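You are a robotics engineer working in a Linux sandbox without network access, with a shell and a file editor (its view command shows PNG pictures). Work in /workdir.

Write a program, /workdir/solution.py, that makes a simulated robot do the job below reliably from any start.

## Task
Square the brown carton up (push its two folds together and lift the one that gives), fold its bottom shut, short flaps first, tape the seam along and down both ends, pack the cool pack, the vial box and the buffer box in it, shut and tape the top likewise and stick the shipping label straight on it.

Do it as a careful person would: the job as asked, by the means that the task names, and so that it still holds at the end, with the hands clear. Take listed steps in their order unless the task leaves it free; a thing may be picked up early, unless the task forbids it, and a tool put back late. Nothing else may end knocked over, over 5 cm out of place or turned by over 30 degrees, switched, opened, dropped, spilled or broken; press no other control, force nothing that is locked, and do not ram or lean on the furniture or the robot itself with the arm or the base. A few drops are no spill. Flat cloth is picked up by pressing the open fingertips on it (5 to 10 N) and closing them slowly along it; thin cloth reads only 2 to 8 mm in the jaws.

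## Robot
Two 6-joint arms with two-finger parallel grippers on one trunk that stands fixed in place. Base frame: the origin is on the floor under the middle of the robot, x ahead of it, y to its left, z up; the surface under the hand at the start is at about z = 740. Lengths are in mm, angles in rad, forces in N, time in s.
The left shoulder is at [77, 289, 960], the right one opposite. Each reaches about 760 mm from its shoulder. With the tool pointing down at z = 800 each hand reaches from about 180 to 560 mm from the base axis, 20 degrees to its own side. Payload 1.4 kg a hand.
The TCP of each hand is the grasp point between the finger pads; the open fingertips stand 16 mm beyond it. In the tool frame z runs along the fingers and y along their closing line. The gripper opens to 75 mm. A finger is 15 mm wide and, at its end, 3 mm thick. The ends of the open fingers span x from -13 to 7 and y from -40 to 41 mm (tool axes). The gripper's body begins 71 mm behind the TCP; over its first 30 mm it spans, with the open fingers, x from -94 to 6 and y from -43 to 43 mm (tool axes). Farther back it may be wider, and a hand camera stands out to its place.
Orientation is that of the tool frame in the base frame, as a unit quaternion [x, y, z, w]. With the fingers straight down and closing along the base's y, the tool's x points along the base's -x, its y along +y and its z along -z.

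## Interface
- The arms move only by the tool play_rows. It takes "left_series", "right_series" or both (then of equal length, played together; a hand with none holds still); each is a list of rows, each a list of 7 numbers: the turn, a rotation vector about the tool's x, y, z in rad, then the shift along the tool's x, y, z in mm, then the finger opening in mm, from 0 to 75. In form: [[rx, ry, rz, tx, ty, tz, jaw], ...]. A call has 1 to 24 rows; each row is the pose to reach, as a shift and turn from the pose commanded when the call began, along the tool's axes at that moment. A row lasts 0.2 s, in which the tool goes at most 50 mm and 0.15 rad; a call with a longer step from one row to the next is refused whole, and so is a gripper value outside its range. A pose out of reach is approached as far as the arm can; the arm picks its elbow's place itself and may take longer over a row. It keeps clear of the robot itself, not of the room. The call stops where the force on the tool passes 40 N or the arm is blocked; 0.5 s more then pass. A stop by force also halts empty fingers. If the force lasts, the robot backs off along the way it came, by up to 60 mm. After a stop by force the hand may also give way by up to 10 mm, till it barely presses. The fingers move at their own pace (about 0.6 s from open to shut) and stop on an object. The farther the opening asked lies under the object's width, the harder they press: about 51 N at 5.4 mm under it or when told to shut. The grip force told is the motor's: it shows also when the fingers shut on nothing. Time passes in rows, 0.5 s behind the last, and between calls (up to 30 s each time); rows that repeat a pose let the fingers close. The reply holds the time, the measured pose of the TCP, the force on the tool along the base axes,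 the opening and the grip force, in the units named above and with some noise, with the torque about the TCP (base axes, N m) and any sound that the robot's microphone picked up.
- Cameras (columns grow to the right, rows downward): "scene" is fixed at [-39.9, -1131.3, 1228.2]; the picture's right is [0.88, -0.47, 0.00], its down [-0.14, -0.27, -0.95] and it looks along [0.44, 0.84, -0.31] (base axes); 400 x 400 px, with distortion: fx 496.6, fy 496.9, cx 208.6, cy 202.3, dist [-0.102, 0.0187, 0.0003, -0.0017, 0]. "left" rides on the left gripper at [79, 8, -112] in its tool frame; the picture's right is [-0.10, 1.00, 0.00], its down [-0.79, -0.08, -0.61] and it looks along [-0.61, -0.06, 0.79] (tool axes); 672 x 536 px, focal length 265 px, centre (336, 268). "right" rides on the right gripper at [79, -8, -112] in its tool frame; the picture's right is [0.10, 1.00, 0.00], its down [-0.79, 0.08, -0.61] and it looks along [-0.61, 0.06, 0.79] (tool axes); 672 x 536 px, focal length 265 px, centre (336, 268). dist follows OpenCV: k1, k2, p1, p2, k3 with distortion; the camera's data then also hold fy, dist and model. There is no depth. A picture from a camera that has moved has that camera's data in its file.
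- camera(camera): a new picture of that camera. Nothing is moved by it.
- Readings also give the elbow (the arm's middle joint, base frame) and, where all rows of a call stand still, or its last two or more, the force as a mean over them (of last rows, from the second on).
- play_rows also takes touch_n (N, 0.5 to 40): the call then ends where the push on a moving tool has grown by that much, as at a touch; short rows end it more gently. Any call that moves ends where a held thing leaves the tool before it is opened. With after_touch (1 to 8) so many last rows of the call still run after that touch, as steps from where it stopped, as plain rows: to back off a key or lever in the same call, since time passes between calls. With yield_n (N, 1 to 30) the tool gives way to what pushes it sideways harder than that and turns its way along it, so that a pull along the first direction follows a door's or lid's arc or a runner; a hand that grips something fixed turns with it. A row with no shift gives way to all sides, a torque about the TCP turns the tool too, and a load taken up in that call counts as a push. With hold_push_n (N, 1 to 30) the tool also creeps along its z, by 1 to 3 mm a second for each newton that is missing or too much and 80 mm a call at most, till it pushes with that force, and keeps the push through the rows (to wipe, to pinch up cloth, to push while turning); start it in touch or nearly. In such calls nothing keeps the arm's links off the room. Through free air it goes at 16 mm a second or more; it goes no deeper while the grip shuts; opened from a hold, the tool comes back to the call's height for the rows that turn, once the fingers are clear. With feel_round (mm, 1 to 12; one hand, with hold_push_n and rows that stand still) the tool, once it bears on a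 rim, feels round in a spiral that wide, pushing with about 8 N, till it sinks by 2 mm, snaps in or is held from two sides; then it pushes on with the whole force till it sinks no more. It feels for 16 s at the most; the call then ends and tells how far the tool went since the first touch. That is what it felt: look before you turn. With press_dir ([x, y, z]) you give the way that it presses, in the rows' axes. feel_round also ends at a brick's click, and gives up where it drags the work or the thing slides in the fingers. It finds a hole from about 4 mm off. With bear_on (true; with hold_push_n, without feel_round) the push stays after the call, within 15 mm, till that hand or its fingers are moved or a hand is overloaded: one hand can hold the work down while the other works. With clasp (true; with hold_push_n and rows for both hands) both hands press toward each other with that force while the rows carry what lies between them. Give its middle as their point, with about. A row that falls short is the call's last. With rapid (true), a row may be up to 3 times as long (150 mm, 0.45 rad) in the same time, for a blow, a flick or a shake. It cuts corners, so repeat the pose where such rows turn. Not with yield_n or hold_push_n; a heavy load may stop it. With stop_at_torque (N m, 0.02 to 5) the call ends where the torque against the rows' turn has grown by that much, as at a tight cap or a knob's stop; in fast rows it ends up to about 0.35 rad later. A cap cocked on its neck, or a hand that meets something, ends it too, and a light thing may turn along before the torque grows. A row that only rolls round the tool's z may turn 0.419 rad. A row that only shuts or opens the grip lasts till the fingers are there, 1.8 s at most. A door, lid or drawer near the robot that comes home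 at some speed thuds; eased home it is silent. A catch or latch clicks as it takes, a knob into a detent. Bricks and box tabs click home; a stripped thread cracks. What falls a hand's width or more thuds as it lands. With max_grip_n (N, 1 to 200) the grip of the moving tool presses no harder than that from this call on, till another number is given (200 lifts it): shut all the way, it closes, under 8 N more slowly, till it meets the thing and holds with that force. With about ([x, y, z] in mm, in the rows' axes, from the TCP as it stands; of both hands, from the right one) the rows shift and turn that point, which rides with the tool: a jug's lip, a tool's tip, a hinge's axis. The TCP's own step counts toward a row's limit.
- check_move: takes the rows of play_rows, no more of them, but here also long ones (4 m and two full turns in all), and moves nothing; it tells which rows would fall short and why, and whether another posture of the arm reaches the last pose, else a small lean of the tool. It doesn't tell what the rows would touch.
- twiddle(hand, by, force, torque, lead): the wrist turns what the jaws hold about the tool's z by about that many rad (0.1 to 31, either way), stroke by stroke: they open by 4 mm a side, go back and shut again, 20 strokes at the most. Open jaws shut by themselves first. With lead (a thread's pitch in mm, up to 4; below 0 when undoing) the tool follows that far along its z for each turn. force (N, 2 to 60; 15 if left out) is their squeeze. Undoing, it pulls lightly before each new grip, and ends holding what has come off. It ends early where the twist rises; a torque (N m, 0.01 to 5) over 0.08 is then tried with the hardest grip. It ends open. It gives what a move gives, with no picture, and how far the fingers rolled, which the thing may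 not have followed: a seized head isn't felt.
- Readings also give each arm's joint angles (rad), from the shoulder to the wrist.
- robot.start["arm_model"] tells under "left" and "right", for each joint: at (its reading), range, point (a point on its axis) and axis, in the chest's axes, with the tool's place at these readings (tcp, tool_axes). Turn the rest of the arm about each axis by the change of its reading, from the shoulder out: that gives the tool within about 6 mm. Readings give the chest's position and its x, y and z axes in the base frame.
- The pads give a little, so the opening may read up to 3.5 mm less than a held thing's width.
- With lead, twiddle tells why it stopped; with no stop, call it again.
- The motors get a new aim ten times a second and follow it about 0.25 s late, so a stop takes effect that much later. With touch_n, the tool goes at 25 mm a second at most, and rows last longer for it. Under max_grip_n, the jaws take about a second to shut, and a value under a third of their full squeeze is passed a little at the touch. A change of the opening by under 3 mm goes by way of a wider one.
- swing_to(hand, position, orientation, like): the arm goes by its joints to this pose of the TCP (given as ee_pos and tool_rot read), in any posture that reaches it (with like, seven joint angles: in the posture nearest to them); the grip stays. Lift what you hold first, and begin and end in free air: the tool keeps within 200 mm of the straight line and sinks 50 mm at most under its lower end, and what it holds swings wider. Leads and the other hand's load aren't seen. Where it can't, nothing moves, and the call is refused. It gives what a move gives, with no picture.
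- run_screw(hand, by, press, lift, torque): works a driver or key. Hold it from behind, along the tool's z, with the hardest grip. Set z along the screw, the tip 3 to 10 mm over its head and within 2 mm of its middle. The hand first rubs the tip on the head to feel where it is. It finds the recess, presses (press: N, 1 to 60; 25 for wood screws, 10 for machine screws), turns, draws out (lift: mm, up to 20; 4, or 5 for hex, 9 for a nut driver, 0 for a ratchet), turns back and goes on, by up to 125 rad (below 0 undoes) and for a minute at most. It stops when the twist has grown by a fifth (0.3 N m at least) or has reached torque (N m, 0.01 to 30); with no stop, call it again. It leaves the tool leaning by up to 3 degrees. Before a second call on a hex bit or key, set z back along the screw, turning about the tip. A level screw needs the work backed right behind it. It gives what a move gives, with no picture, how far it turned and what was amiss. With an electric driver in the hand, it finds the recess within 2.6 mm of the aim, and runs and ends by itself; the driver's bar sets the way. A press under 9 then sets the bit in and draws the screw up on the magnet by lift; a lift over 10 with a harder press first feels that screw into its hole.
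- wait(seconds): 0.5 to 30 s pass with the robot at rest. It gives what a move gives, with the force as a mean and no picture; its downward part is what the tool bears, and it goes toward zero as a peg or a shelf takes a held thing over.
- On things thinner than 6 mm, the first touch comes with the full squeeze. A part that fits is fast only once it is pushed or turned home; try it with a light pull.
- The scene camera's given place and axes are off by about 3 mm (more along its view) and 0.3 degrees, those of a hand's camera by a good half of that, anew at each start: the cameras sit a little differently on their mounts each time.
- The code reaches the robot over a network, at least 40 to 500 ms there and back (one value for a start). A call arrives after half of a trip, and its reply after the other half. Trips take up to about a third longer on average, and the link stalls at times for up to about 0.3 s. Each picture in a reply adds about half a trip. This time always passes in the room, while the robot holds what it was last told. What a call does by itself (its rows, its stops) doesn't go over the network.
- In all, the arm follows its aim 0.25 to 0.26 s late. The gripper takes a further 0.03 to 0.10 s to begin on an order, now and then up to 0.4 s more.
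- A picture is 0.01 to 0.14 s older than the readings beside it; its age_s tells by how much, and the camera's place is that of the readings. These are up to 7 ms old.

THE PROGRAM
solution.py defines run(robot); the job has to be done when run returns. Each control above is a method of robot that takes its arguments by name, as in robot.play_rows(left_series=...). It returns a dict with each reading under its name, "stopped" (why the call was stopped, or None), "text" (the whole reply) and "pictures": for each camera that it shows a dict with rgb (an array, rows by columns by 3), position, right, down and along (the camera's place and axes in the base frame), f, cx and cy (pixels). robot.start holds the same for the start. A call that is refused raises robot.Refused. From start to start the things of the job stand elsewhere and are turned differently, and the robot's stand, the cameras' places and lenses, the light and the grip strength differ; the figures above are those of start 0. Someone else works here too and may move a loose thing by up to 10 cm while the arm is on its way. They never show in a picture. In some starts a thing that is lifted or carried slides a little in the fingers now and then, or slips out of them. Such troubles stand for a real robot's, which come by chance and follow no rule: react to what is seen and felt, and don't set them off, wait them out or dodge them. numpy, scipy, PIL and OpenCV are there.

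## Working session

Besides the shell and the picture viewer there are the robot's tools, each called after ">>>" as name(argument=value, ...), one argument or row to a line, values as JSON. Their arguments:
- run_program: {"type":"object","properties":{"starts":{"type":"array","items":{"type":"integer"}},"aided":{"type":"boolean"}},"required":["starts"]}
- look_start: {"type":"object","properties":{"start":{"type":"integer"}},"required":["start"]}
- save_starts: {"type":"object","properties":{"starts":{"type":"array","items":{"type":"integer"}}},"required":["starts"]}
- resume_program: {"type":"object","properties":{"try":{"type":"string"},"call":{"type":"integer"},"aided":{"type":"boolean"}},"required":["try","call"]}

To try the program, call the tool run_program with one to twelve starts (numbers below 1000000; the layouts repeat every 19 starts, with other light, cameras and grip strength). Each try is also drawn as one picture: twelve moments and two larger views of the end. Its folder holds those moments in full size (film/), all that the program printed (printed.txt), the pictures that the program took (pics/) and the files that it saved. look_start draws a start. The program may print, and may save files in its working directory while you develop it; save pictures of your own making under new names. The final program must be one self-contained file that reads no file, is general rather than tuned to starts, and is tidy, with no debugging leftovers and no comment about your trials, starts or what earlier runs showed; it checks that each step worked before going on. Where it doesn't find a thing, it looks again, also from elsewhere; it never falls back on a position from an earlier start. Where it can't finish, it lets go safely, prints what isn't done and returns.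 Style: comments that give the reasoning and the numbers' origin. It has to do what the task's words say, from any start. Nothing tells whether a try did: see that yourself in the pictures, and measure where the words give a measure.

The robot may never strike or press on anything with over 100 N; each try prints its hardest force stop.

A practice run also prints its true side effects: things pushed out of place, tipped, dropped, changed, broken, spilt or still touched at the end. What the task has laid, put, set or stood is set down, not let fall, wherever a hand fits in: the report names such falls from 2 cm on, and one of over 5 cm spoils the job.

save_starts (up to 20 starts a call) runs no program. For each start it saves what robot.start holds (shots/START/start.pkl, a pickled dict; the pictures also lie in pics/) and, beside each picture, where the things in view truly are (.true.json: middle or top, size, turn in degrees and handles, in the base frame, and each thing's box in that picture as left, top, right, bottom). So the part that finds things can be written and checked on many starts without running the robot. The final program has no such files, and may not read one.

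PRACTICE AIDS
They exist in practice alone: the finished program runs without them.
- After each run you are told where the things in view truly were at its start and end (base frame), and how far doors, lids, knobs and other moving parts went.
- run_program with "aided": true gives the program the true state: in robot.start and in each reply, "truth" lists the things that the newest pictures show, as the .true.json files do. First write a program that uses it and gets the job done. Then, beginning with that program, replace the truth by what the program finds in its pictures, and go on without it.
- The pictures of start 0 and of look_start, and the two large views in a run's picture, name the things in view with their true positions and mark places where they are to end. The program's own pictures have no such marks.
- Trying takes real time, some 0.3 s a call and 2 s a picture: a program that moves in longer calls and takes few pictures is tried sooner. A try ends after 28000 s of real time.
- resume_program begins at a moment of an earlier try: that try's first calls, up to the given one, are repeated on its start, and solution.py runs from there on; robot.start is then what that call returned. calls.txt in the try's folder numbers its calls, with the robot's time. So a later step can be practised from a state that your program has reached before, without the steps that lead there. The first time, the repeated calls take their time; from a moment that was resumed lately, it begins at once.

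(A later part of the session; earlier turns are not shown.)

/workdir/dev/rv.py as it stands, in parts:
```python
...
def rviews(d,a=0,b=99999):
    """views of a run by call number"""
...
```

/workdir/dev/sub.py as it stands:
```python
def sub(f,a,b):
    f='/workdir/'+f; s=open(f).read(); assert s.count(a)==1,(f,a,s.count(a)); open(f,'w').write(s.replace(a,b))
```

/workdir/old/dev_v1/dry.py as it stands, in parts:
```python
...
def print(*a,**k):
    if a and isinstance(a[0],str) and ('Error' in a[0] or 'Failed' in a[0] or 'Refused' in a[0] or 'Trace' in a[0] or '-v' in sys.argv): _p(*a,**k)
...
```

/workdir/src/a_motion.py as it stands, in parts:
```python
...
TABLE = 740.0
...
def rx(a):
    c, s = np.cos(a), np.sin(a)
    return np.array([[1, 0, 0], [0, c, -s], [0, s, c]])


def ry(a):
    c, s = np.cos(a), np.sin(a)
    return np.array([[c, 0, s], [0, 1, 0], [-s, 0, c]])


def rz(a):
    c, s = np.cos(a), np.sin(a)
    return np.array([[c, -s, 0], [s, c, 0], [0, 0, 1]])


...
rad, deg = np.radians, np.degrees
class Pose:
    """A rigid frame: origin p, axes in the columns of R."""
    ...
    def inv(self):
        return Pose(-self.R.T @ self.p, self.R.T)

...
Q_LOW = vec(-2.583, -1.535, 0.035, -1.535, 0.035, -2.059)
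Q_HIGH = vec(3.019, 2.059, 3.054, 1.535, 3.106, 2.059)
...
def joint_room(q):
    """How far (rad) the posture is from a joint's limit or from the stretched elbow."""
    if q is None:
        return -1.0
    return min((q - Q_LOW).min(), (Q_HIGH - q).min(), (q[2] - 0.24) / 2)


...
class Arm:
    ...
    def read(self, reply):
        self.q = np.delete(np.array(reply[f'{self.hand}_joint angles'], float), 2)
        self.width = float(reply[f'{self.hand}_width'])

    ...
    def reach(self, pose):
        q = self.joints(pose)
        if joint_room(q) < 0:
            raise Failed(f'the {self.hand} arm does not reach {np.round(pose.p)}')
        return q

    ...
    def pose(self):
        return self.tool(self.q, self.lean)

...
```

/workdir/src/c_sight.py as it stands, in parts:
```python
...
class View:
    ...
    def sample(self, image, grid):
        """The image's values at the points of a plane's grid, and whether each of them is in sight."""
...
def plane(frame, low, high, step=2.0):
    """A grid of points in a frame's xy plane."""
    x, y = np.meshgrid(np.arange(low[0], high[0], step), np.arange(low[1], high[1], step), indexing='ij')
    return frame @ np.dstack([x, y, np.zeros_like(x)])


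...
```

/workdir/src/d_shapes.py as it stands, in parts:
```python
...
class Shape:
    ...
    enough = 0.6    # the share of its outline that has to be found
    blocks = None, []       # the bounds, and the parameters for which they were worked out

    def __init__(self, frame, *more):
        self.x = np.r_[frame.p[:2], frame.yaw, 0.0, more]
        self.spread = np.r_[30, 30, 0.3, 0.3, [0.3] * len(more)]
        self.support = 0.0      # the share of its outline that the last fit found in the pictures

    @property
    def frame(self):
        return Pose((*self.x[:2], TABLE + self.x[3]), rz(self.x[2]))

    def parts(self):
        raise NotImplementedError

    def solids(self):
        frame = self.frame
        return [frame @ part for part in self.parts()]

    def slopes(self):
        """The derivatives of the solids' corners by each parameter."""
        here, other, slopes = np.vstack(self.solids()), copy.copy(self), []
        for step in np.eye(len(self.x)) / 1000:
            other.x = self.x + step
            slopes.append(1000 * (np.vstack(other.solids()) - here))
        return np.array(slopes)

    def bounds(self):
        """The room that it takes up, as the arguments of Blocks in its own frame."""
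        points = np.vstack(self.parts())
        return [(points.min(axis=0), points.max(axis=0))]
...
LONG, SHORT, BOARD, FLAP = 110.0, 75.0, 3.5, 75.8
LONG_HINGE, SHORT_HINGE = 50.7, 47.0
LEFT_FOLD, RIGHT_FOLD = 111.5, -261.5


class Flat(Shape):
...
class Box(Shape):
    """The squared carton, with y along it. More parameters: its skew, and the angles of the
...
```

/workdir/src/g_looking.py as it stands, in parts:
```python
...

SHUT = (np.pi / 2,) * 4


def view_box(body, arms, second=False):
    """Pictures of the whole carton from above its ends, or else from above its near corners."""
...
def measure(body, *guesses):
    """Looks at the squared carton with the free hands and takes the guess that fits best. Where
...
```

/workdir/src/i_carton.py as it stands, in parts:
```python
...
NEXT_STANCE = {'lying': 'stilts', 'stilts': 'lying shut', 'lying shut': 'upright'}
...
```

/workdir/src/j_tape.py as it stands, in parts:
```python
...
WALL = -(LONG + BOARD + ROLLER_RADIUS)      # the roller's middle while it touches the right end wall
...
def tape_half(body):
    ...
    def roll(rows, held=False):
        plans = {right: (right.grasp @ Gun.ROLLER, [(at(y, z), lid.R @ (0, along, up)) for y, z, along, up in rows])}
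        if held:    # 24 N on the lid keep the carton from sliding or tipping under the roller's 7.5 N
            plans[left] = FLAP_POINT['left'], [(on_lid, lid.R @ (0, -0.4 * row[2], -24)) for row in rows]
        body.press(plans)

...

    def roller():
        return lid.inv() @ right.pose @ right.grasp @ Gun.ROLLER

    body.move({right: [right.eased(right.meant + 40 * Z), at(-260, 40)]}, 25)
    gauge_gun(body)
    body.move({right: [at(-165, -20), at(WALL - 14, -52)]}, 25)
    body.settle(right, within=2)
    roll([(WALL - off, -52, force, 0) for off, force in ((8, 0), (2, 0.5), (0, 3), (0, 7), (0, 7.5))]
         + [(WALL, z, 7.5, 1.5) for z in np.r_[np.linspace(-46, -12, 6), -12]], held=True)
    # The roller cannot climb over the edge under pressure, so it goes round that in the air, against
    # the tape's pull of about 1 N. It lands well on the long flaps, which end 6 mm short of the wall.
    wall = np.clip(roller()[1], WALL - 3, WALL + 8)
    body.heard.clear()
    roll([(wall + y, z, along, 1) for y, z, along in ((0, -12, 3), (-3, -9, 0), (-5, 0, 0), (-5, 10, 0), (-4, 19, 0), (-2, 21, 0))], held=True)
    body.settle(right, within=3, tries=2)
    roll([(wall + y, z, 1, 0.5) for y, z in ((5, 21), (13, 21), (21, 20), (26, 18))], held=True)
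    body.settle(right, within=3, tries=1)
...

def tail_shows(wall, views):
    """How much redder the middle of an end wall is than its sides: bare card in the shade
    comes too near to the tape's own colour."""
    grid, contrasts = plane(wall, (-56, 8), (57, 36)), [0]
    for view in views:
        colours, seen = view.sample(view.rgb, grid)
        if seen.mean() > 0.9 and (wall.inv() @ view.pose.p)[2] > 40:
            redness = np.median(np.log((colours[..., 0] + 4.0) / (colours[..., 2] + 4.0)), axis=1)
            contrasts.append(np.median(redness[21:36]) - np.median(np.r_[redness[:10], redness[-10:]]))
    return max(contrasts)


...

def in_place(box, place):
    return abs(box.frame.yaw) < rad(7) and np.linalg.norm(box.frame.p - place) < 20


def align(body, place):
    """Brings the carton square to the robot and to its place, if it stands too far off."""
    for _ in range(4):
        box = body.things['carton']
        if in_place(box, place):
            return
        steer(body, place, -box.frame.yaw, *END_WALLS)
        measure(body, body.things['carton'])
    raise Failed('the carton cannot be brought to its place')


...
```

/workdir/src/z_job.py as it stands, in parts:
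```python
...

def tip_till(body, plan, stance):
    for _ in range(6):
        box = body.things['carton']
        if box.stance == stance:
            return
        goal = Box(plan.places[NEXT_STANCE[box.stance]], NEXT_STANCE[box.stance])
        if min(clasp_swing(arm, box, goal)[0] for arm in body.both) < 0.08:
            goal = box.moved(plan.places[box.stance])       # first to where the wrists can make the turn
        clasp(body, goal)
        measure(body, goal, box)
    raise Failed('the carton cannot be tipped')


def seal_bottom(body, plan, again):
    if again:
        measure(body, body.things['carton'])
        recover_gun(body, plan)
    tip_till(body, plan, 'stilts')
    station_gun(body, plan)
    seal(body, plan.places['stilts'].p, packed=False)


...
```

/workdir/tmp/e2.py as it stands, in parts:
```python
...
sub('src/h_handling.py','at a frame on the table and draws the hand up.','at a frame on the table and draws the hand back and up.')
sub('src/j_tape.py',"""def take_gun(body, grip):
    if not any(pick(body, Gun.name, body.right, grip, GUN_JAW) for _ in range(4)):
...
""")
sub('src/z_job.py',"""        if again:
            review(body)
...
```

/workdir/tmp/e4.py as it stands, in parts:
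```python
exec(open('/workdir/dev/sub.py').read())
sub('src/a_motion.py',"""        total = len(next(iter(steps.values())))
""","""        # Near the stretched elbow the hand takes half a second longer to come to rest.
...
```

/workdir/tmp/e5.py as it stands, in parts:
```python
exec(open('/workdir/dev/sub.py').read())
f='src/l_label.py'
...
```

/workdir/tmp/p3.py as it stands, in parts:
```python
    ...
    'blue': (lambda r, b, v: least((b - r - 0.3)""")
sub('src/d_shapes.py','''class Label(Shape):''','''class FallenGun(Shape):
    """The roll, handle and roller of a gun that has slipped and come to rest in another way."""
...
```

```bash
cd /workdir; cat dev/sub.py; cat > /tmp/e.py <<'E'
exec(open('/workdir/dev/sub.py').read())
sub('src/a_motion.py','''    """How far (rad) the posture is from a joint's limit or from the stretched elbow."""
    if q is None:
        return -1.0
    return min((q - Q_LOW).min(), (Q_HIGH - q).min(), (q[2] - 0.24) / 2)''','''    """How far (rad) the posture is from a joint's limit or from the stretched elbow. That is straight
    at 0.24 rad, and within 0.25 rad of it the joints' friction reads as enough force to stop the arm."""
    if q is None:
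        return -1.0
    return min((q - Q_LOW).min(), (Q_HIGH - q).min(), (q[2] - 0.52) / 1.2)''')
sub('src/a_motion.py','''        if joint_room(q) < 0:
            raise''','''        if q is None or (q < Q_LOW).any() or (q > Q_HIGH).any():
            raise''')
sub('src/j_tape.py','''    roll([(WALL - off, -52, force, 0) for off, force in ((8, 0), (2, 0.5), (0, 3), (0, 7), (0, 7.5))]
         + [(WALL, z, 7.5, 1.5) for z in np.r_[np.linspace(-46, -12, 6), -12]], held=True)''','''    # The tape sticks from about 5 N on. Under 7.5 N the wrist gives so far that a call ending there counts as blocked.
    roll([(WALL - off, -52, force, 0) for off, force in ((8, 0), (2, 0.5), (0, 3), (0, 7), (0, 7.5))]
         + [(WALL, z, 7.5, 1.5) for z in np.linspace(-46, -16, 6)] + [(WALL, -14, force, 1.5) for force in (7, 5, 3.5)], held=True)''')
a=open('src/j_tape.py').read(); i=a.index('def tail_shows'); j=a.index('def in_place')
a=a[:i]+'''def redder(face, views, start, cells):
    """For cells of 24 mm along both sides of a face's middle line: how much redder they are than
    the card beside a 48 mm tape. Bare card in the shade comes too near to the tape's own colour.
    The best view counts, since in another one the gloss may wash the tape out."""
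    grid, best = plane(face, (-56, start), (57, start + 24 * cells)), np.zeros((2, cells))
    for view in views:
        colours, seen = view.sample(view.rgb, grid)
        if (face.inv() @ view.pose.p)[2] > 40:
            redness = np.log((colours[..., 0] + 4.0) / (colours[..., 2] + 4.0)).reshape(57, cells, 12)
            for side, half in enumerate((redness[:28], redness[:28:-1])):
                contrast = np.median(half[21:], axis=(0, 2)) - np.median(half[:10], axis=(0, 2))
                best[side] = np.maximum(best[side], contrast * (seen.reshape(57, cells, 12).mean(axis=(0, 2)) > 0.9))
    return best


def tail_shows(end, views):
    """How clearly tape comes down the wall at the left of one of the carton's ends."""
    return redder(end @ Pose((0, LONG + BOARD, 0), rx(-np.pi / 2)), views, 10, 1).min()


def taped_halves(box, views):
    """For the left and the right half: whether tape lies on both sides of the seam all along it,
    and down the end wall."""
    return [redder(lid, views, 4, 4).min() > 0.1 and tail_shows(lid, views) > 0.08
            for lid in (box.lid, box.lid @ Pose(R=rz(np.pi)))]


'''+a[j:]
open('src/j_tape.py','w').write(a)
E
python3 /tmp/e.py; cat dev/data.py | head -30; cat > tmp/t27.py <<'E'
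exec(open('/workdir/dev/rv.py').read())
np.set_printoptions(precision=2)
for d in sys.argv[1:]:
    d=os.path.basename(d); log=open(f'/workdir/runs/{d}/log.txt').read().split('\n'); seen=0
    for i,l in enumerate(log):
        if '= taped_halves' in l:
            m=re.match(r'#(\d+).*from (\d+)\) (\w+) \[ *(\S+) +(\S+) *\] (\S+)° .* sk (\S+) fl \[(.*?)\]',log[i-1]); n,a=int(m[1]),int(m[2])
            b=Box(Pose((float(m[4]),float(m[5]),TABLE),rz(rad(float(m[6])))),m[3],SHUT)
            V=list(rviews(d,max(a+1,n-6),n).values()); o=[]
            for lid in (b.lid,b.lid@Pose(R=rz(np.pi))): o+=[redder(lid,V,4,4).min(),tail_shows(lid,V)]
            old=[x=='True' for x in l.split()[-2:]]; new=[bool(x) for x in taped_halves(b,V)]
            print(d,n,m[3],len(V),int(float(m[6])),np.array(o),*[int(x) for x in old+new],'DIFF' if old!=new else '',m[8])
E
(timeout 500 python3 tmp/t27.py runs/078_* > tmp/o1.txt 2>&1 & timeout 500 python3 tmp/t27.py runs/076_* runs/075_* > tmp/o2.txt 2>&1; wait); cat tmp/o1.txt tmp/o2.txt | wc -l; grep -h "DIFF\|Error" tmp/o1.txt tmp/o2.txt
```

```text
def sub(f,a,b):
    f='/workdir/'+f; s=open(f).read(); assert s.count(a)==1,(f,a,s.count(a)); open(f,'w').write(s.replace(a,b))
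exec(open('/workdir/dev/lib.py').read())
from PIL import Image
class Stub:
    def __init__(s,start): s.start=start
def load(run):
    log=pickle.load(open(f'/workdir/runs/{run}/log.pkl','rb')); S=pickle.load(open(f'/workdir/runs/{run}/shots.pkl','rb'))
    files=[f for f in sorted(glob.glob(f'/workdir/runs/{run}/pics/*.png')) if '/000_' not in f]
    b=Body(Stub(log[0])); V=[]; T={}
    for d in log:
        for t in d.get('truth') or []: T[t['name']]=t
    for v,f in zip(S,files):
        a=b.arms[v['cam']]; a.lean=v['lean']; o=b.arms[OTHER[a.hand]]; o.q=v['other']; a.width=75
        V.append(View(b,a,dict(v['raw'],rgb=np.array(Image.open(f).convert('RGB')))))
    return b,V,T
def save(ims,cols,f='/workdir/tmp/m.png',scale=1):
    ims=list(ims); ims+= [np.zeros_like(ims[0])]*(-len(ims)%cols)
    W=np.vstack([np.hstack(ims[i:i+cols]) for i in range(0,len(ims),cols)])
    Image.fromarray(cv2.resize(W.astype(np.uint8),None,fx=scale,fy=scale,interpolation=cv2.INTER_AREA)).save(f)
def plan_grid(x0=120,x1=800,y0=-760,y1=700,s=2.,z=TABLE):
    A,B=np.meshgrid(np.arange(x1,x0,-s),np.arange(y1,y0,-s),indexing='ij'); return np.dstack([A,B,np.full_like(A,z)])
def median_ortho(V,G):
    S=[]
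    for v in V:
        im,ok=v.sample(v.rgb,G); im=im.astype(np.float32); im[~ok]=np.nan; S.append(im)
    import warnings; warnings.simplefilter('ignore')
    return np.nan_to_num(np.nanmedian(S,0))
def loadcal(n,key='P'):
    b,V,T=load(f'{RUNS[n]}_start{n}'); P,x=pickle.load(open(f'/workdir/tmp/{key}_{n}.pkl','rb'))
    for h in x: b.arms[h].errors.x=x[h].copy()
    for v in V: v.update()
238
078_start15 609 upright 2 -4 [0.   0.   0.53 0.55] 0 0 0 1 DIFF 90. 90. 91. 91.
078_start15 674 upright 2 -3 [0.   0.   0.52 0.56] 0 0 0 1 DIFF 90. 90. 91. 91.
078_start15 739 upright 2 -4 [0.   0.   0.52 0.55] 0 0 0 1 DIFF 90. 90. 91. 91.
078_start15 797 upright 2 -4 [0.   0.   0.54 0.56] 0 0 0 1 DIFF 90. 90. 91. 91.
078_start15 861 upright 2 -4 [0.   0.   0.52 0.56] 0 0 0 1 DIFF 90. 90. 90. 91.
078_start15 925 upright 2 -4 [0.   0.   0.5  0.58] 0 0 0 1 DIFF 90. 90. 91. 91.
078_start15 990 upright 2 -4 [0.   0.   0.54 0.57] 0 0 0 1 DIFF 90. 90. 90. 91.
078_start17 659 upright 2 -3 [0.   0.   0.54 0.58] 0 0 0 1 DIFF 90. 90. 91. 91.
078_start17 726 upright 2 -3 [0.   0.   0.56 0.58] 0 0 0 1 DIFF 90. 90. 91. 91.
078_start17 790 upright 2 -3 [0.   0.   0.55 0.58] 0 0 0 1 DIFF 90. 90. 91. 91.
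078_start17 856 upright 2 -4 [0.   0.   0.58 0.57] 0 0 0 1 DIFF 90. 90. 91. 91.
078_start17 921 upright 2 -4 [0.   0.   0.56 0.56] 0 0 0 1 DIFF 90. 90. 91. 91.
078_start17 986 upright 2 -4 [0.   0.   0.56 0.55] 0 0 0 1 DIFF 90. 90. 91. 91.
078_start6 607 upright 2 -2 [0.   0.   0.53 0.52] 0 0 0 1 DIFF 90. 90. 91. 91.
078_start6 672 upright 2 -3 [0.   0.   0.54 0.47] 0 0 0 1 DIFF 90. 90. 91. 91.
078_start6 737 upright 2 -3 [0.   0.   0.56 0.5 ] 0 0 0 1 DIFF 90. 90. 91. 91.
078_start6 800 upright 2 -3 [0.   0.   0.54 0.52] 0 0 0 1 DIFF 90. 90. 91. 91.
078_start6 865 upright 2 -4 [0.   0.   0.56 0.48] 0 0 0 1 DIFF 90. 90. 91. 91.
078_start6 929 upright 2 -4 [0.   0.   0.55 0.5 ] 0 0 0 1 DIFF 90. 90. 91. 91.
078_start6 995 upright 2 -4 [0.   0.   0.56 0.5 ] 0 0 0 1 DIFF 90. 90. 91. 91.
076_start18 707 upright 2 -45 [0.7  0.06 0.   0.  ] 1 0 0 0 DIFF 90. 90. 91. 90.
076_start2 296 stilts 2 -38 [0.77 0.06 0.   0.  ] 1 0 0 0 DIFF 90. 90. 92. 90.
075_start10 317 stilts 2 3 [-0.    0.    0.56  0.22] 0 0 0 1 DIFF 90. 91. 92. 84.
075_start10 380 stilts 2 4 [0.67 0.22 0.45 0.26] 1 0 1 1 DIFF 90. 90. 90. 89.
075_start10 703 upright 2 2 [0.53 0.19 0.66 0.3 ] 1 0 1 1 DIFF 73. 90. 89. 90.
075_start12 384 stilts 2 1 [-0.    0.    0.64  0.61] 0 0 0 1 DIFF 90. 92. 92. 73.
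075_start12 514 stilts 2 0 [0.64 0.3  0.66 0.6 ] 1 0 1 1 DIFF 89. 91. 89. 73.
075_start12 763 upright 2 -4 [0.   0.   0.61 0.48] 0 0 0 1 DIFF 75. 74. 89. 90.
075_start12 846 upright 2 -46 [0.   0.   0.7  0.38] 0 0 0 1 DIFF  85.  85. 110.  88.
075_start12 853 upright 2 -46 [0.   0.   0.71 0.4 ] 0 0 0 1 DIFF 85. 85. 88. 88.
075_start16 267 stilts 2 -1 [-0.    0.    0.54  0.45] 0 0 0 1 DIFF 91. 91. 93. 86.
075_start16 335 stilts 2 4 [0.69 0.26 0.55 0.44] 1 0 1 1 DIFF 90. 90. 91. 89.
075_start16 560 upright 2 -2 [0.   0.   0.66 0.54] 0 0 0 1 DIFF 90. 90. 91. 90.
075_start16 645 upright 2 -45 [0.   0.03 0.72 0.23] 0 0 0 1 DIFF 85. 84. 88. 88.
075_start16 650 upright 2 -45 [0.   0.   0.73 0.32] 0 0 0 1 DIFF 85. 84. 89. 89.
075_start16 655 upright 2 -45 [0.   0.   0.72 0.28] 0 0 0 1 DIFF 84. 84. 89. 89.
075_start3 290 stilts 2 -3 [-0.    0.    0.52  0.37] 0 0 0 1 DIFF 90. 90. 92. 83.
075_start3 303 stilts 2 -37 [0.74 0.04 0.   0.  ] 1 0 0 0 DIFF 85. 85. 91. 92.
075_start3 954 upright 2 4 [0.   0.   0.69 0.59] 0 0 0 1 DIFF 95. 90. 92. 91.
075_start3 1200 upright 2 2 [0.56 0.26 0.66 0.59] 1 0 1 1 DIFF 85. 87. 89. 89.
075_start9 998 stilts 2 3 [-0.    0.    0.6   0.44] 0 0 0 1 DIFF 89. 90. 90. 90.
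075_start9 1068 stilts 2 4 [0.7  0.25 0.65 0.41] 1 0 1 1 DIFF 79. 79. 90. 88.
075_start9 1308 upright 2 -3 [0.   0.   0.66 0.5 ] 0 0 0 1 DIFF 73. 74. 89. 89.
075_start9 1454 upright 2 2 [0.   0.25 0.66 0.64] 0 0 0 1 DIFF 73. 73. 88. 89.
075_start9 1596 upright 2 2 [0.   0.24 0.65 0.58] 1 0 0 1 DIFF 72. 84. 89. 89.
```

```bash
cd /workdir; cat tmp/o1.txt tmp/o2.txt | python3 -c "
import sys,re,numpy as np
S=[];T=[]
for l in sys.stdin:
    m=re.match(r'(\S+) (\d+) (\w+) \d (-?\d+) \[(.*?)\]',l); v=np.array(m[5].split(),float)
    if abs(int(m[4]))<15:
        for s,t in v.reshape(2,2): S.append(s); T.append((t,s,m[1],m[2]))
print(np.histogram(S,np.arange(0,1,.05))[0]); print(np.histogram([t[0] for t in T],np.arange(0,.8,.02))[0])
print([(float(a),float(b),c,d) for a,b,c,d in T if 0.03<a<0.2 or 0.03<b<0.35])
"; grep "075_start9 1[3-9]" tmp/o2.txt; grep -n "STEP\|stick\|peel" runs/075_start9/log.txt | tail -5 | cut -c1-100
```

```text
[229   0   0   0   0   0   0   0   2   4  30  35  26  49  10   1   0   0
   0]
[207  12   2   0   0   0   0   0   1   5   2  16  19  15   6   6   7   3
   4   1   4   4   8   1   6   5   7   7   7  12   6   5   4   1   2   1
   0   0   0]
[(0.04, 0.0, '078_start1', '531'), (0.18, 0.47, '078_start14', '333'), (0.16, 0.54, '078_start14', '407'), (0.18, 0.71, '076_start18', '388'), (0.19, 0.72, '076_start18', '440'), (0.03, 0.04, '076_start18', '596'), (0.05, 0.62, '075_start10', '634'), (0.19, 0.53, '075_start10', '703'), (0.19, 0.0, '075_start3', '590')]
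075_start9 1308 upright 2 -3 [0.   0.   0.66 0.5 ] 0 0 0 1 DIFF 73. 74. 89. 89.
075_start9 1321 upright 2 -47 [0.7 0.  0.  0. ] 0 0 0 0  84. 84. 90. 90.
075_start9 1384 upright 4 0 [0.47 0.   0.   0.54] 0 0 0 0  85. 84. 87. 87.
075_start9 1397 upright 2 -47 [0.   0.   0.73 0.  ] 0 0 0 0  85. 85. 88. 89.
075_start9 1454 upright 2 2 [0.   0.25 0.66 0.64] 0 0 0 1 DIFF 73. 73. 88. 89.
075_start9 1467 upright 2 -46 [0.72 0.01 0.   0.  ] 0 0 0 0  84. 84. 90. 89.
075_start9 1525 upright 4 0 [0.   0.   0.   0.59] 0 0 0 0  85. 84. 84. 85.
075_start9 1539 upright 2 -45 [0.   0.   0.72 0.03] 0 0 0 0  85. 85. 88. 88.
075_start9 1596 upright 2 2 [0.   0.24 0.65 0.58] 1 0 0 1 DIFF 72. 84. 89. 89.
287:#1215 t2464  STEP seal_top
387:#1596 t3308  STEP label_carton
389:#1600 t3317  > peel 
391:#1613 t3345  > stick 
408:#1696 t3515  STEP return_gun
```

```bash
cd /workdir; cat > /tmp/e.py <<'E'
exec(open('/workdir/dev/sub.py').read())
sub('src/j_tape.py','''    and down the end wall."""
    return [redder(lid, views, 4, 4).min() > 0.1 and tail_shows(lid, views) > 0.08
            for lid in (box.lid, box.lid @ Pose(R=rz(np.pi)))]
''','''    and down the end wall. Tape gives a contrast of 0.4 or more on the lid and 0.16 on a wall; card 0.05."""
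    return [redder(lid, views, 4, 4).min() > 0.2 and tail_shows(lid, views) > 0.1
            for lid in (box.lid, box.lid @ Pose(R=rz(np.pi)))]


def measure_taped(body, *guesses):
    """Like measure, for the carton with only its bottom taped. Its outline is the same with the
    ends exchanged, so the tape's tails have to tell which end is which."""
    box, views = measure(body, *guesses)

    def tails(box):
        return sum(tail_shows(box.bottom @ Pose(R=rz(turn)), views) for turn in (0, np.pi))

    if tails(box.end_for_end()) > tails(box) + 0.1:
        measure(body, box.end_for_end())
''')
sub('src/d_shapes.py','''    def parts(self):
        u, v = SHORT + BOARD, LONG + BOARD
''','''    @property
    def bottom(self):
        """Like lid, for the end that is shut first."""
        quarters = {'lying': -1, 'stilts': 0, 'lying shut': 1, 'upright': 2}[self.stance]
        return self.middle @ Pose(R=ry(quarters * np.pi / 2)) @ Pose((0, 0, LONG_HINGE + 3))

    def end_for_end(self):
        """The carton that fills the same room with its shut bottom at the other end."""
        stance, shift = {'lying': ('lying shut', FLAP), 'stilts': ('upright', 0),
                         'lying shut': ('lying', -FLAP), 'upright': ('stilts', 0)}[self.stance]
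        return Box(self.frame @ Pose((shift, 0, 0)), stance, SHUT if stance in ('lying', 'stilts') else np.zeros(4))

    def parts(self):
        u, v = SHORT + BOARD, LONG + BOARD
''')
sub('src/g_looking.py','''SHUT = (np.pi / 2,) * 4


''','')
sub('src/d_shapes.py','''LEFT_FOLD, RIGHT_FOLD = 111.5, -261.5
''','''LEFT_FOLD, RIGHT_FOLD = 111.5, -261.5
SHUT = (np.pi / 2,) * 4
''')
sub('src/z_job.py','''def tip_till(body, plan, stance):
    for _ in range(6):
        box = body.things['carton']
        if box.stance == stance:
            return
        goal = Box(plan.places[NEXT_STANCE[box.stance]], NEXT_STANCE[box.stance])
''','''def tip_till(body, plan, stance, look_again):
    for _ in range(7):
        box = body.things['carton']
        if box.stance == stance:
            return
        goal = Box(plan.places[NEXT_STANCE[box.stance]], NEXT_STANCE[box.stance], box.x[5:] * (box.stance == 'lying'))
''')
sub('src/z_job.py','''        measure(body, goal, box)
''','''        look_again(body, goal, box)
''')
sub('src/z_job.py',"tip_till(body, plan, 'stilts')","tip_till(body, plan, 'stilts', measure)")
sub('src/z_job.py','''    measure(body, body.things['carton'])
    tip_till(body, plan, 'upright')''','''    measure_taped(body, body.things['carton'])
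    tip_till(body, plan, 'upright', measure_taped)''')
E
python3 /tmp/e.py; cat > tmp/t28.py <<'E'
exec(open('/workdir/dev/rv.py').read())
np.set_printoptions(precision=2)
for d in sys.argv[1:]:
    d=os.path.basename(d); log=open(f'/workdir/runs/{d}/log.txt').read().split('\n'); on=0; o=[]
    for i,l in enumerate(log):
        if 'STEP' in l: on='turn_over' in l
        if on and '= measure' in l:
            m=re.match(r'#(\d+).*from (\d+)\) ([\w ]+?) \[ *(\S+) +(\S+) *\] (\S+)° .* sk (\S+) fl \[(.*?)\]',l); n,a=int(m[1]),int(m[2])
            b=Box(Pose((float(m[4]),float(m[5]),TABLE),rz(rad(float(m[6])))),m[3],rad(np.array(m[8].split(),float)))
            V=list(rviews(d,max(a+1,n-6),n).values())
            t=lambda box: sum(tail_shows(box.bottom @ Pose(R=rz(turn)), V) for turn in (0, np.pi))
            o.append('%s %.2f/%.2f'%(m[3],t(b),t(b.end_for_end())))
    print(d,*o,sep=' | ')
E
timeout 300 python3 tmp/t28.py runs/078_* runs/076_*; sed -n 1,215p src/m_plan.py
```

```text
078_start1 | stilts 0.85/0.00 | lying shut 0.88/0.00 | upright 0.76/0.02
078_start11 | stilts 0.61/0.00 | lying shut 0.62/0.00 | upright 0.63/0.01
078_start13
078_start14 | stilts 0.43/0.00 | lying shut 0.84/0.00 | upright 0.64/0.00
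078_start15 | stilts 0.92/0.00 | lying shut 0.82/0.00 | upright 0.59/0.02
078_start17 | stilts 0.98/0.00 | lying shut 0.92/0.00 | upright 0.66/0.02
078_start3 | stilts 0.67/0.00 | lying shut 0.82/0.00 | upright 0.67/0.03
078_start5 | stilts 0.62/0.00 | lying shut 0.81/0.00 | upright 0.61/0.01
078_start6 | stilts 0.93/0.00 | lying shut 1.07/0.00 | upright 0.60/0.02
078_start7 | stilts 0.48/0.00 | stilts 0.01/0.53 | lying shut 0.03/0.21 | upright 0.01/0.52
076_start0 | stilts 0.91/0.00 | lying shut 0.68/0.00 | upright 0.69/0.02
076_start1
076_start14
076_start15
076_start17 | stilts 0.99/0.00 | lying shut 0.94/0.00 | upright 0.65/0.03
076_start18 | stilts 0.53/0.01 | lying shut 0.76/0.01 | upright 0.63/0.01
076_start2 | stilts 0.62/0.00 | lying shut 1.00/0.00 | upright 0.51/0.00
076_start4 | stilts 0.64/0.00 | lying shut 0.77/0.01 | upright 0.66/0.00
076_start5 | stilts 0.65/0.00 | lying shut 0.77/0.01 | upright 0.67/0.02
076_start8 | stilts 0.60/0.00 | lying shut 0.91/0.01 | upright 0.60/0.01


# ------------------------------------------------------------- making room

# Where the carton's middle is in each stance. Both arms reach all their poses best at these
# places, and still do with them shifted by up to 20 mm.
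PLACES = {stance: Pose((x, y, TABLE)) for stance, (x, y) in
          {'lying': (378, -10), 'stilts': (388, 0), 'lying shut': (398, 10), 'upright': (373, 20)}.items()}


def filled(frame, half_x, half_y, heights=(5,)):
    points = np.vstack([plane(frame + up * Z, (-half_x, -half_y), (half_x + 1, half_y + 1), 18).reshape(-1, 3) for up in heights]
                       + [Block(frame, (-half_x, -half_y, heights[0]), (half_x, half_y, heights[-1])).balls()[:, :3]])
    return np.c_[points, np.zeros(len(points))]


def low(parts):
    """Of sets of balls, those that things on the table may meet."""
    balls = np.vstack(parts)
    return balls[balls[:, 2] - balls[:, 3] < TABLE + 110]


def squaring_zone(body, F):
    """Balls that fill the room which the walls and the hands sweep in squaring up."""
    box = Box(F, 'lying')
    hands = [(stop_pose(F, 1, shift=shift), 0) for shift in ((0, 0, 0), (0, 25, 8), (0, 80, 50))]
    hands += [(poke_pose(F, (3, -285, 1)), 0), (raise_pose(F, 1, 15, 22), 50)]
    hands += [(clasp_pose(arm, box, box, 0, 25), OPEN) for arm in body.both]
    return low([placed(pose, hand_balls(jaw)) for pose, jaw in hands]
               + [filled(F @ Pose((0, -SHORT, 0)), 127, 187), filled(F @ Pose((0, -60, 0)), 127, 175, (40, 75)),
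                  filled(F @ Pose((0, LEFT_FOLD, 0), rx(rad(30))) @ Pose((0, SHORT, 0)), 127, SHORT)])


def work_zone(body):
    """Likewise for the carton, the hands and the gun in tipping, turning and taping."""
    boxes = [Box(frame, stance) for stance, frame in PLACES.items()]
    hands = [clasp_pose(arm, box, goal, share, gap) for arm in body.both for box, goal in zip(boxes, boxes[1:])
             for share, gap in ((0, 25), (0.25, 0), (0.5, 0), (0.75, 0), (1, 25))]
    return low([placed(pose, hand_balls(OPEN)) for pose in hands]
               + [placed(gun_frame(boxes[3].lid, y, z), Gun(Pose()).balls()) for y, z in ((-139, -52), (-165, -20))]
               + [filled(PLACES[stance] @ Pose(R=rz(yaw)), SHORT + BOARD, LONG + BOARD, (5, 70))
                  for stance in ('stilts', 'upright') for yaw in rad(np.arange(0, 180, 20))]
               + [filled(PLACES['lying shut'] - 40 * X, 95, LONG + BOARD, (5, 70))])


class Plan:
    """The places for the work, as near to the best ones as the feeder, the leaflet and the
    table's edge allow, and the room that it takes up."""

    def __init__(self, body, ground):
        self.ground, fixed = ground, [body.things['label'], body.things['leaflet']]

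        def freedom(zone, near_side):
            return min(gap_to(fixed, zone), ground.gap(near_side[None]), 14)

        zone = work_zone(body)
        shift = max((vec(x, y, 0) for x in range(-20, 21, 5) for y in range(-20, 21, 5)), key=lambda shift: freedom(
            zone + np.r_[shift, 0], PLACES['stilts'].p + shift - SHORT * X) - 0.2 * np.linalg.norm(shift))
        self.places = {stance: frame + shift for stance, frame in PLACES.items()}
        best = self.places['lying']
        local = placed(best.inv(), squaring_zone(body, best))

        def merit(F):
            room = min(*map(body.right.room, (poke_pose(F, (3, -280, 1)), raise_pose(F, 1, 15, 22), raise_pose(F, 1, WALL_PEAK))),
                       *map(body.left.room, (stop_pose(F, 1), stop_pose(F, 1, 30, (0, 130, 140)))))
            return freedom(placed(F, local), F @ (-55, 0, 0)) + 100 * min(room, 0.15) - np.dot(F.gap(best), (0.04, 12))

        F = max((Pose(best.p + (x, y, 0), rz(rad(yaw))) for x in range(-75, 16, 15) for y in range(-30, 61, 10)
                 for yaw in range(-15, 11, 5)), key=merit)
        self.places['flat'] = F @ Pose((0, -SHORT, 0))
        self.zone = np.vstack([zone + np.r_[shift, 0], placed(F, local)])
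        self.carton = Box(self.places['upright'], 'upright')
        self.home = self.station = None     # of the gun
        self.parked, self.packed = [], []   # the names of items, for each time that this was done


def drag_way(body, plan):
    """Stops for the flat carton's middle on the way to its place that keep it off the things
    that stay; the least gap to these; and balls that fill the room that it sweeps."""
    start, goal = body.things['carton'].middle, plan.places['flat']
    fixed, rim = others(body, 'carton', *ITEMS), Block(Pose(), (-127, -187, 0), (127, 187, 12)).balls()
    allowed = [min(10, thing.gap(placed(start, rim)) - 1) for thing in fixed]

    def frames(way):
        return [a.toward(b, t) for a, b in zip([start] + way, way) for t in np.linspace(0, 1, int(max(a.gap(b) / vec(15, 0.08))) + 2)]

    def spare(way):
        swept = np.vstack([placed(frame, rim) for frame in frames(way)])
        return min(0, min(thing.gap(swept) - gap for thing, gap in zip(fixed, allowed)))

    ways = [[goal]] + [[Pose(start.toward(goal, share).p + (x, y, 0), start.toward(goal, turn).R), goal]
                       for x, y in sorted(itertools.product((0, -25, 25, -50), (0, 40, 80)), key=np.linalg.norm)
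                       for share, turn in ((1, 0), (0.5, 0), (0, 0), (0.5, 1), (1, 0.5))]
    way = ways[0] if spare(ways[0]) == 0 else max(ways, key=spare)
    return way, spare(way), np.vstack([filled(frame, 127, 187) for frame in frames(way)[::2] + [goal]])


def at_packing(body, plan, name):
    """What will stand about when it is this item's turn to be packed."""
    return others(body, 'carton', *list(BERTHS)[:list(BERTHS).index(name) + 1]) + [plan.carton]


def parking(body, plan, name, keep_out, margin, arm, grip):
    """A frame for an item outside some room, from which it can be packed later; or None."""
    item, things = body.things[name], others(body, name)
    ground, spots = plan.ground, plane(Pose((0, 0, TABLE)), (190, -560), (590, 560), 12).reshape(-1, 3)
    spots = spots[np.hypot(*(spots - arm_base(arm.hand))[:, :2].T) < 530]
    room = np.minimum(2 * ground.room, ground.room_among(keep_out, item.size[2] + 10))
    options = []
    for turn in map(rz, rad((0, 45, 90, 135))):
        balls = placed(Pose(R=turn), item.balls()) + np.c_[spots, np.zeros(len(spots))][:, None]
        # Between two items there has to be room for a finger as well.
        gaps = np.min([ground.gaps(balls, room)] + [thing.gaps(balls.reshape(-1, 4)).reshape(len(spots), -1) - 12 * isinstance(thing, Item)
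                                                    for thing in things], axis=(0, 2))
        for spot, gap in zip(spots[gaps > margin], gaps[gaps > margin]):
            for frame in (Pose(spot, turn), Pose(spot, turn @ rz(np.pi))):
                reach = arm.room(frame @ grip + 10 * Z)
                if reach > 0.15:
                    options.append((min(gap, 22) + 30 * min(reach, 0.4) - 0.01 * np.linalg.norm(spot - item.frame.p), frame))
    for _, frame in sorted(options, key=lambda option: -option[0]):
        if (hand_gap(things, frame @ grip, item_jaw(item)) > 6 and item.moved(frame).gap(keep_out) > margin
                and item_grips(body, item.moved(frame), at_packing(body, plan, name))):
            return frame
    return None


def park(body, plan, name, keep_out, margin):
    """Takes an item out of some room by a margin (mm). Returns whether it did anything."""
    item = body.things[name]
    for arm, grip in item_grips(body, item, others(body, name), (0, 15, -15, 30, -30))[:4]:
        frame = parking(body, plan, name, keep_out, margin, arm, grip)
        if frame:
            if pick(body, name, arm, grip, item_jaw(item), ITEM_FORCE):
                put(body, arm, frame, item_jaw(item))
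                plan.parked.append(name)
            return True
    return False


def pack(body, plan, name, astray):
    """Brings an item into the carton. One that is astray may have fallen into it already."""
    arm, place = body.left, plan.carton.frame.p
    for _ in range(7):
        if astray:
            if seen_inside(body, name, arm):
                body.things.pop(name, None)
                return
            body.things[name] = search(body, name, body.things[name].frame.p if name in body.things else place, body.both, 3)
        item, astray = body.things[name], False
        grips = item_grips(body, item, others(body, name))
        if grips:
            (arm, grip), place = grips[0], item.frame.p
            rest(body, body.arms[OTHER[arm.hand]])
            astray = pick(body, name, arm, grip, item_jaw(item), ITEM_FORCE)
            if astray:
                lay_in(body, arm)
        elif not haul(body, plan.ground, name) and not park(body, plan, name, filled(plan.carton.frame, SHORT, LONG), 6):
            break
    raise Failed(f'the {name} cannot be taken')


def gun_station(body, plan, gun):
    """A free place for the gun from which the right hand takes it for taping."""
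    right = body.right
    things, rim = others(body, Gun.name), gun.balls()
    keep_out = np.vstack([plan.zone] + [placed(pose, hand_balls(26)) for pose in peel_way(body)[0][:4]])

    def merit(frame):
        balls, poses = placed(frame, rim), [frame @ grip for grip in (CARRY, GRIP)]
        room = min(right.room(pose + up * Z) for pose in poses for up in (0, 70))
        if room < 0.1:
            return -1000
        gap = min(gap_to(things, balls), gun.moved(frame).gap(keep_out), plan.ground.gap(balls) + 10,
                  *(hand_gap(things, pose, GUN_JAW) for pose in poses))
        return min(gap, 25) + 60 * min(room, 0.3) - 0.02 * np.linalg.norm(frame @ Gun.HUB - (420, -410, TABLE)) - 5 * abs(frame.yaw - rad(70))

    frame = max((Pose(vec(x, y, TABLE) - rz(yaw) @ Gun.HUB * (1, 1, 0), rz(yaw)) for x in range(300, 481, 20)
                 for y in range(-560, -359, 25) for yaw in rad((55, 70, 85, 100))), key=merit)
    if merit(frame) < 0:
        raise Failed('there is no room for the tape gun')
    return frame


def roll_gun(body, plan):
    """Takes a fallen gun by its handle and sets it down at a free place, rolled a quarter turn
    toward its side. The table keeps the hand 22 degrees short of that; the gun sinks the rest."""
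    right, gun, things = body.right, body.things[Gun.name], others(body, Gun.name)
    turn = {'roll': rx(-rad(22)), 'roller': rx(rad(22)), 'hub': FallenGun.TURNS['roll'] @ rx(-rad(22))}[gun.rests_on]
    rolled = gun.touching(turn) @ gun.lie.inv()
    footprint, roll = np.vstack([Gun(Pose()).balls(), placed(rolled, gun.balls())]), Block(Pose(), *gun.bounds()[0])

    def free(pose, room=0.08):
        return (min(right.room(pose), right.room(pose + 25 * Z)) > room
                and gap_to([TABLE_TOP, *things], arm_balls(right, right.joints(pose), GUN_JAW)[4:]) > 1)

    def merit(place):
        balls = placed(place, footprint)
        return min(gap_to(things, balls), plan.ground.gap(balls) + 5, 30) - 0.03 * np.linalg.norm(place.p - (400, -430, TABLE))

    # The nearer the grip is to the roll, the less the gun's weight twists it.
    grips = [Pose(gun.lie @ (x, -18, 29), ry(rad(lean)) @ axes(-Z, side * X))
             for x in (-55, -76, -100) for side in (1, -1) for lean in (0, -12, -25, 12)]
    grips = [grip for grip in grips if roll.gap(placed(grip, hand_balls(GUN_JAW))) > 3]
    rolling = [grip for grip in grips if TABLE_TOP.gap(placed(gun.frame @ rolled @ grip, hand_balls(GUN_JAW))) > 1]
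    places = sorted((Pose((x, y, TABLE), rz(rad(yaw))) for x in range(240, 561, 40) for y in range(-580, -259, 40)
                     for yaw in range(0, 360, 20)), key=merit, reverse=True)
    places = list(itertools.takewhile(lambda place: merit(place) > 3, places))
    # Where no grip for rolling is in reach, the gun is first turned so that one is.
    for change, now, then in ((rolled, rolling, (CARRY, GRIP)), (Pose(), grips, rolling)):
        for place, grip in itertools.product(places, [grip for grip in now if free(gun.frame @ grip)]):
            if free(place @ change @ grip) and any(free(place @ later, 0.2) for later in then):
                if pick(body, Gun.name, right, grip, GUN_JAW):
                    put(body, right, place @ change, GUN_JAW)
                    body.things[Gun.name] = gun.moved(place)
                return
```

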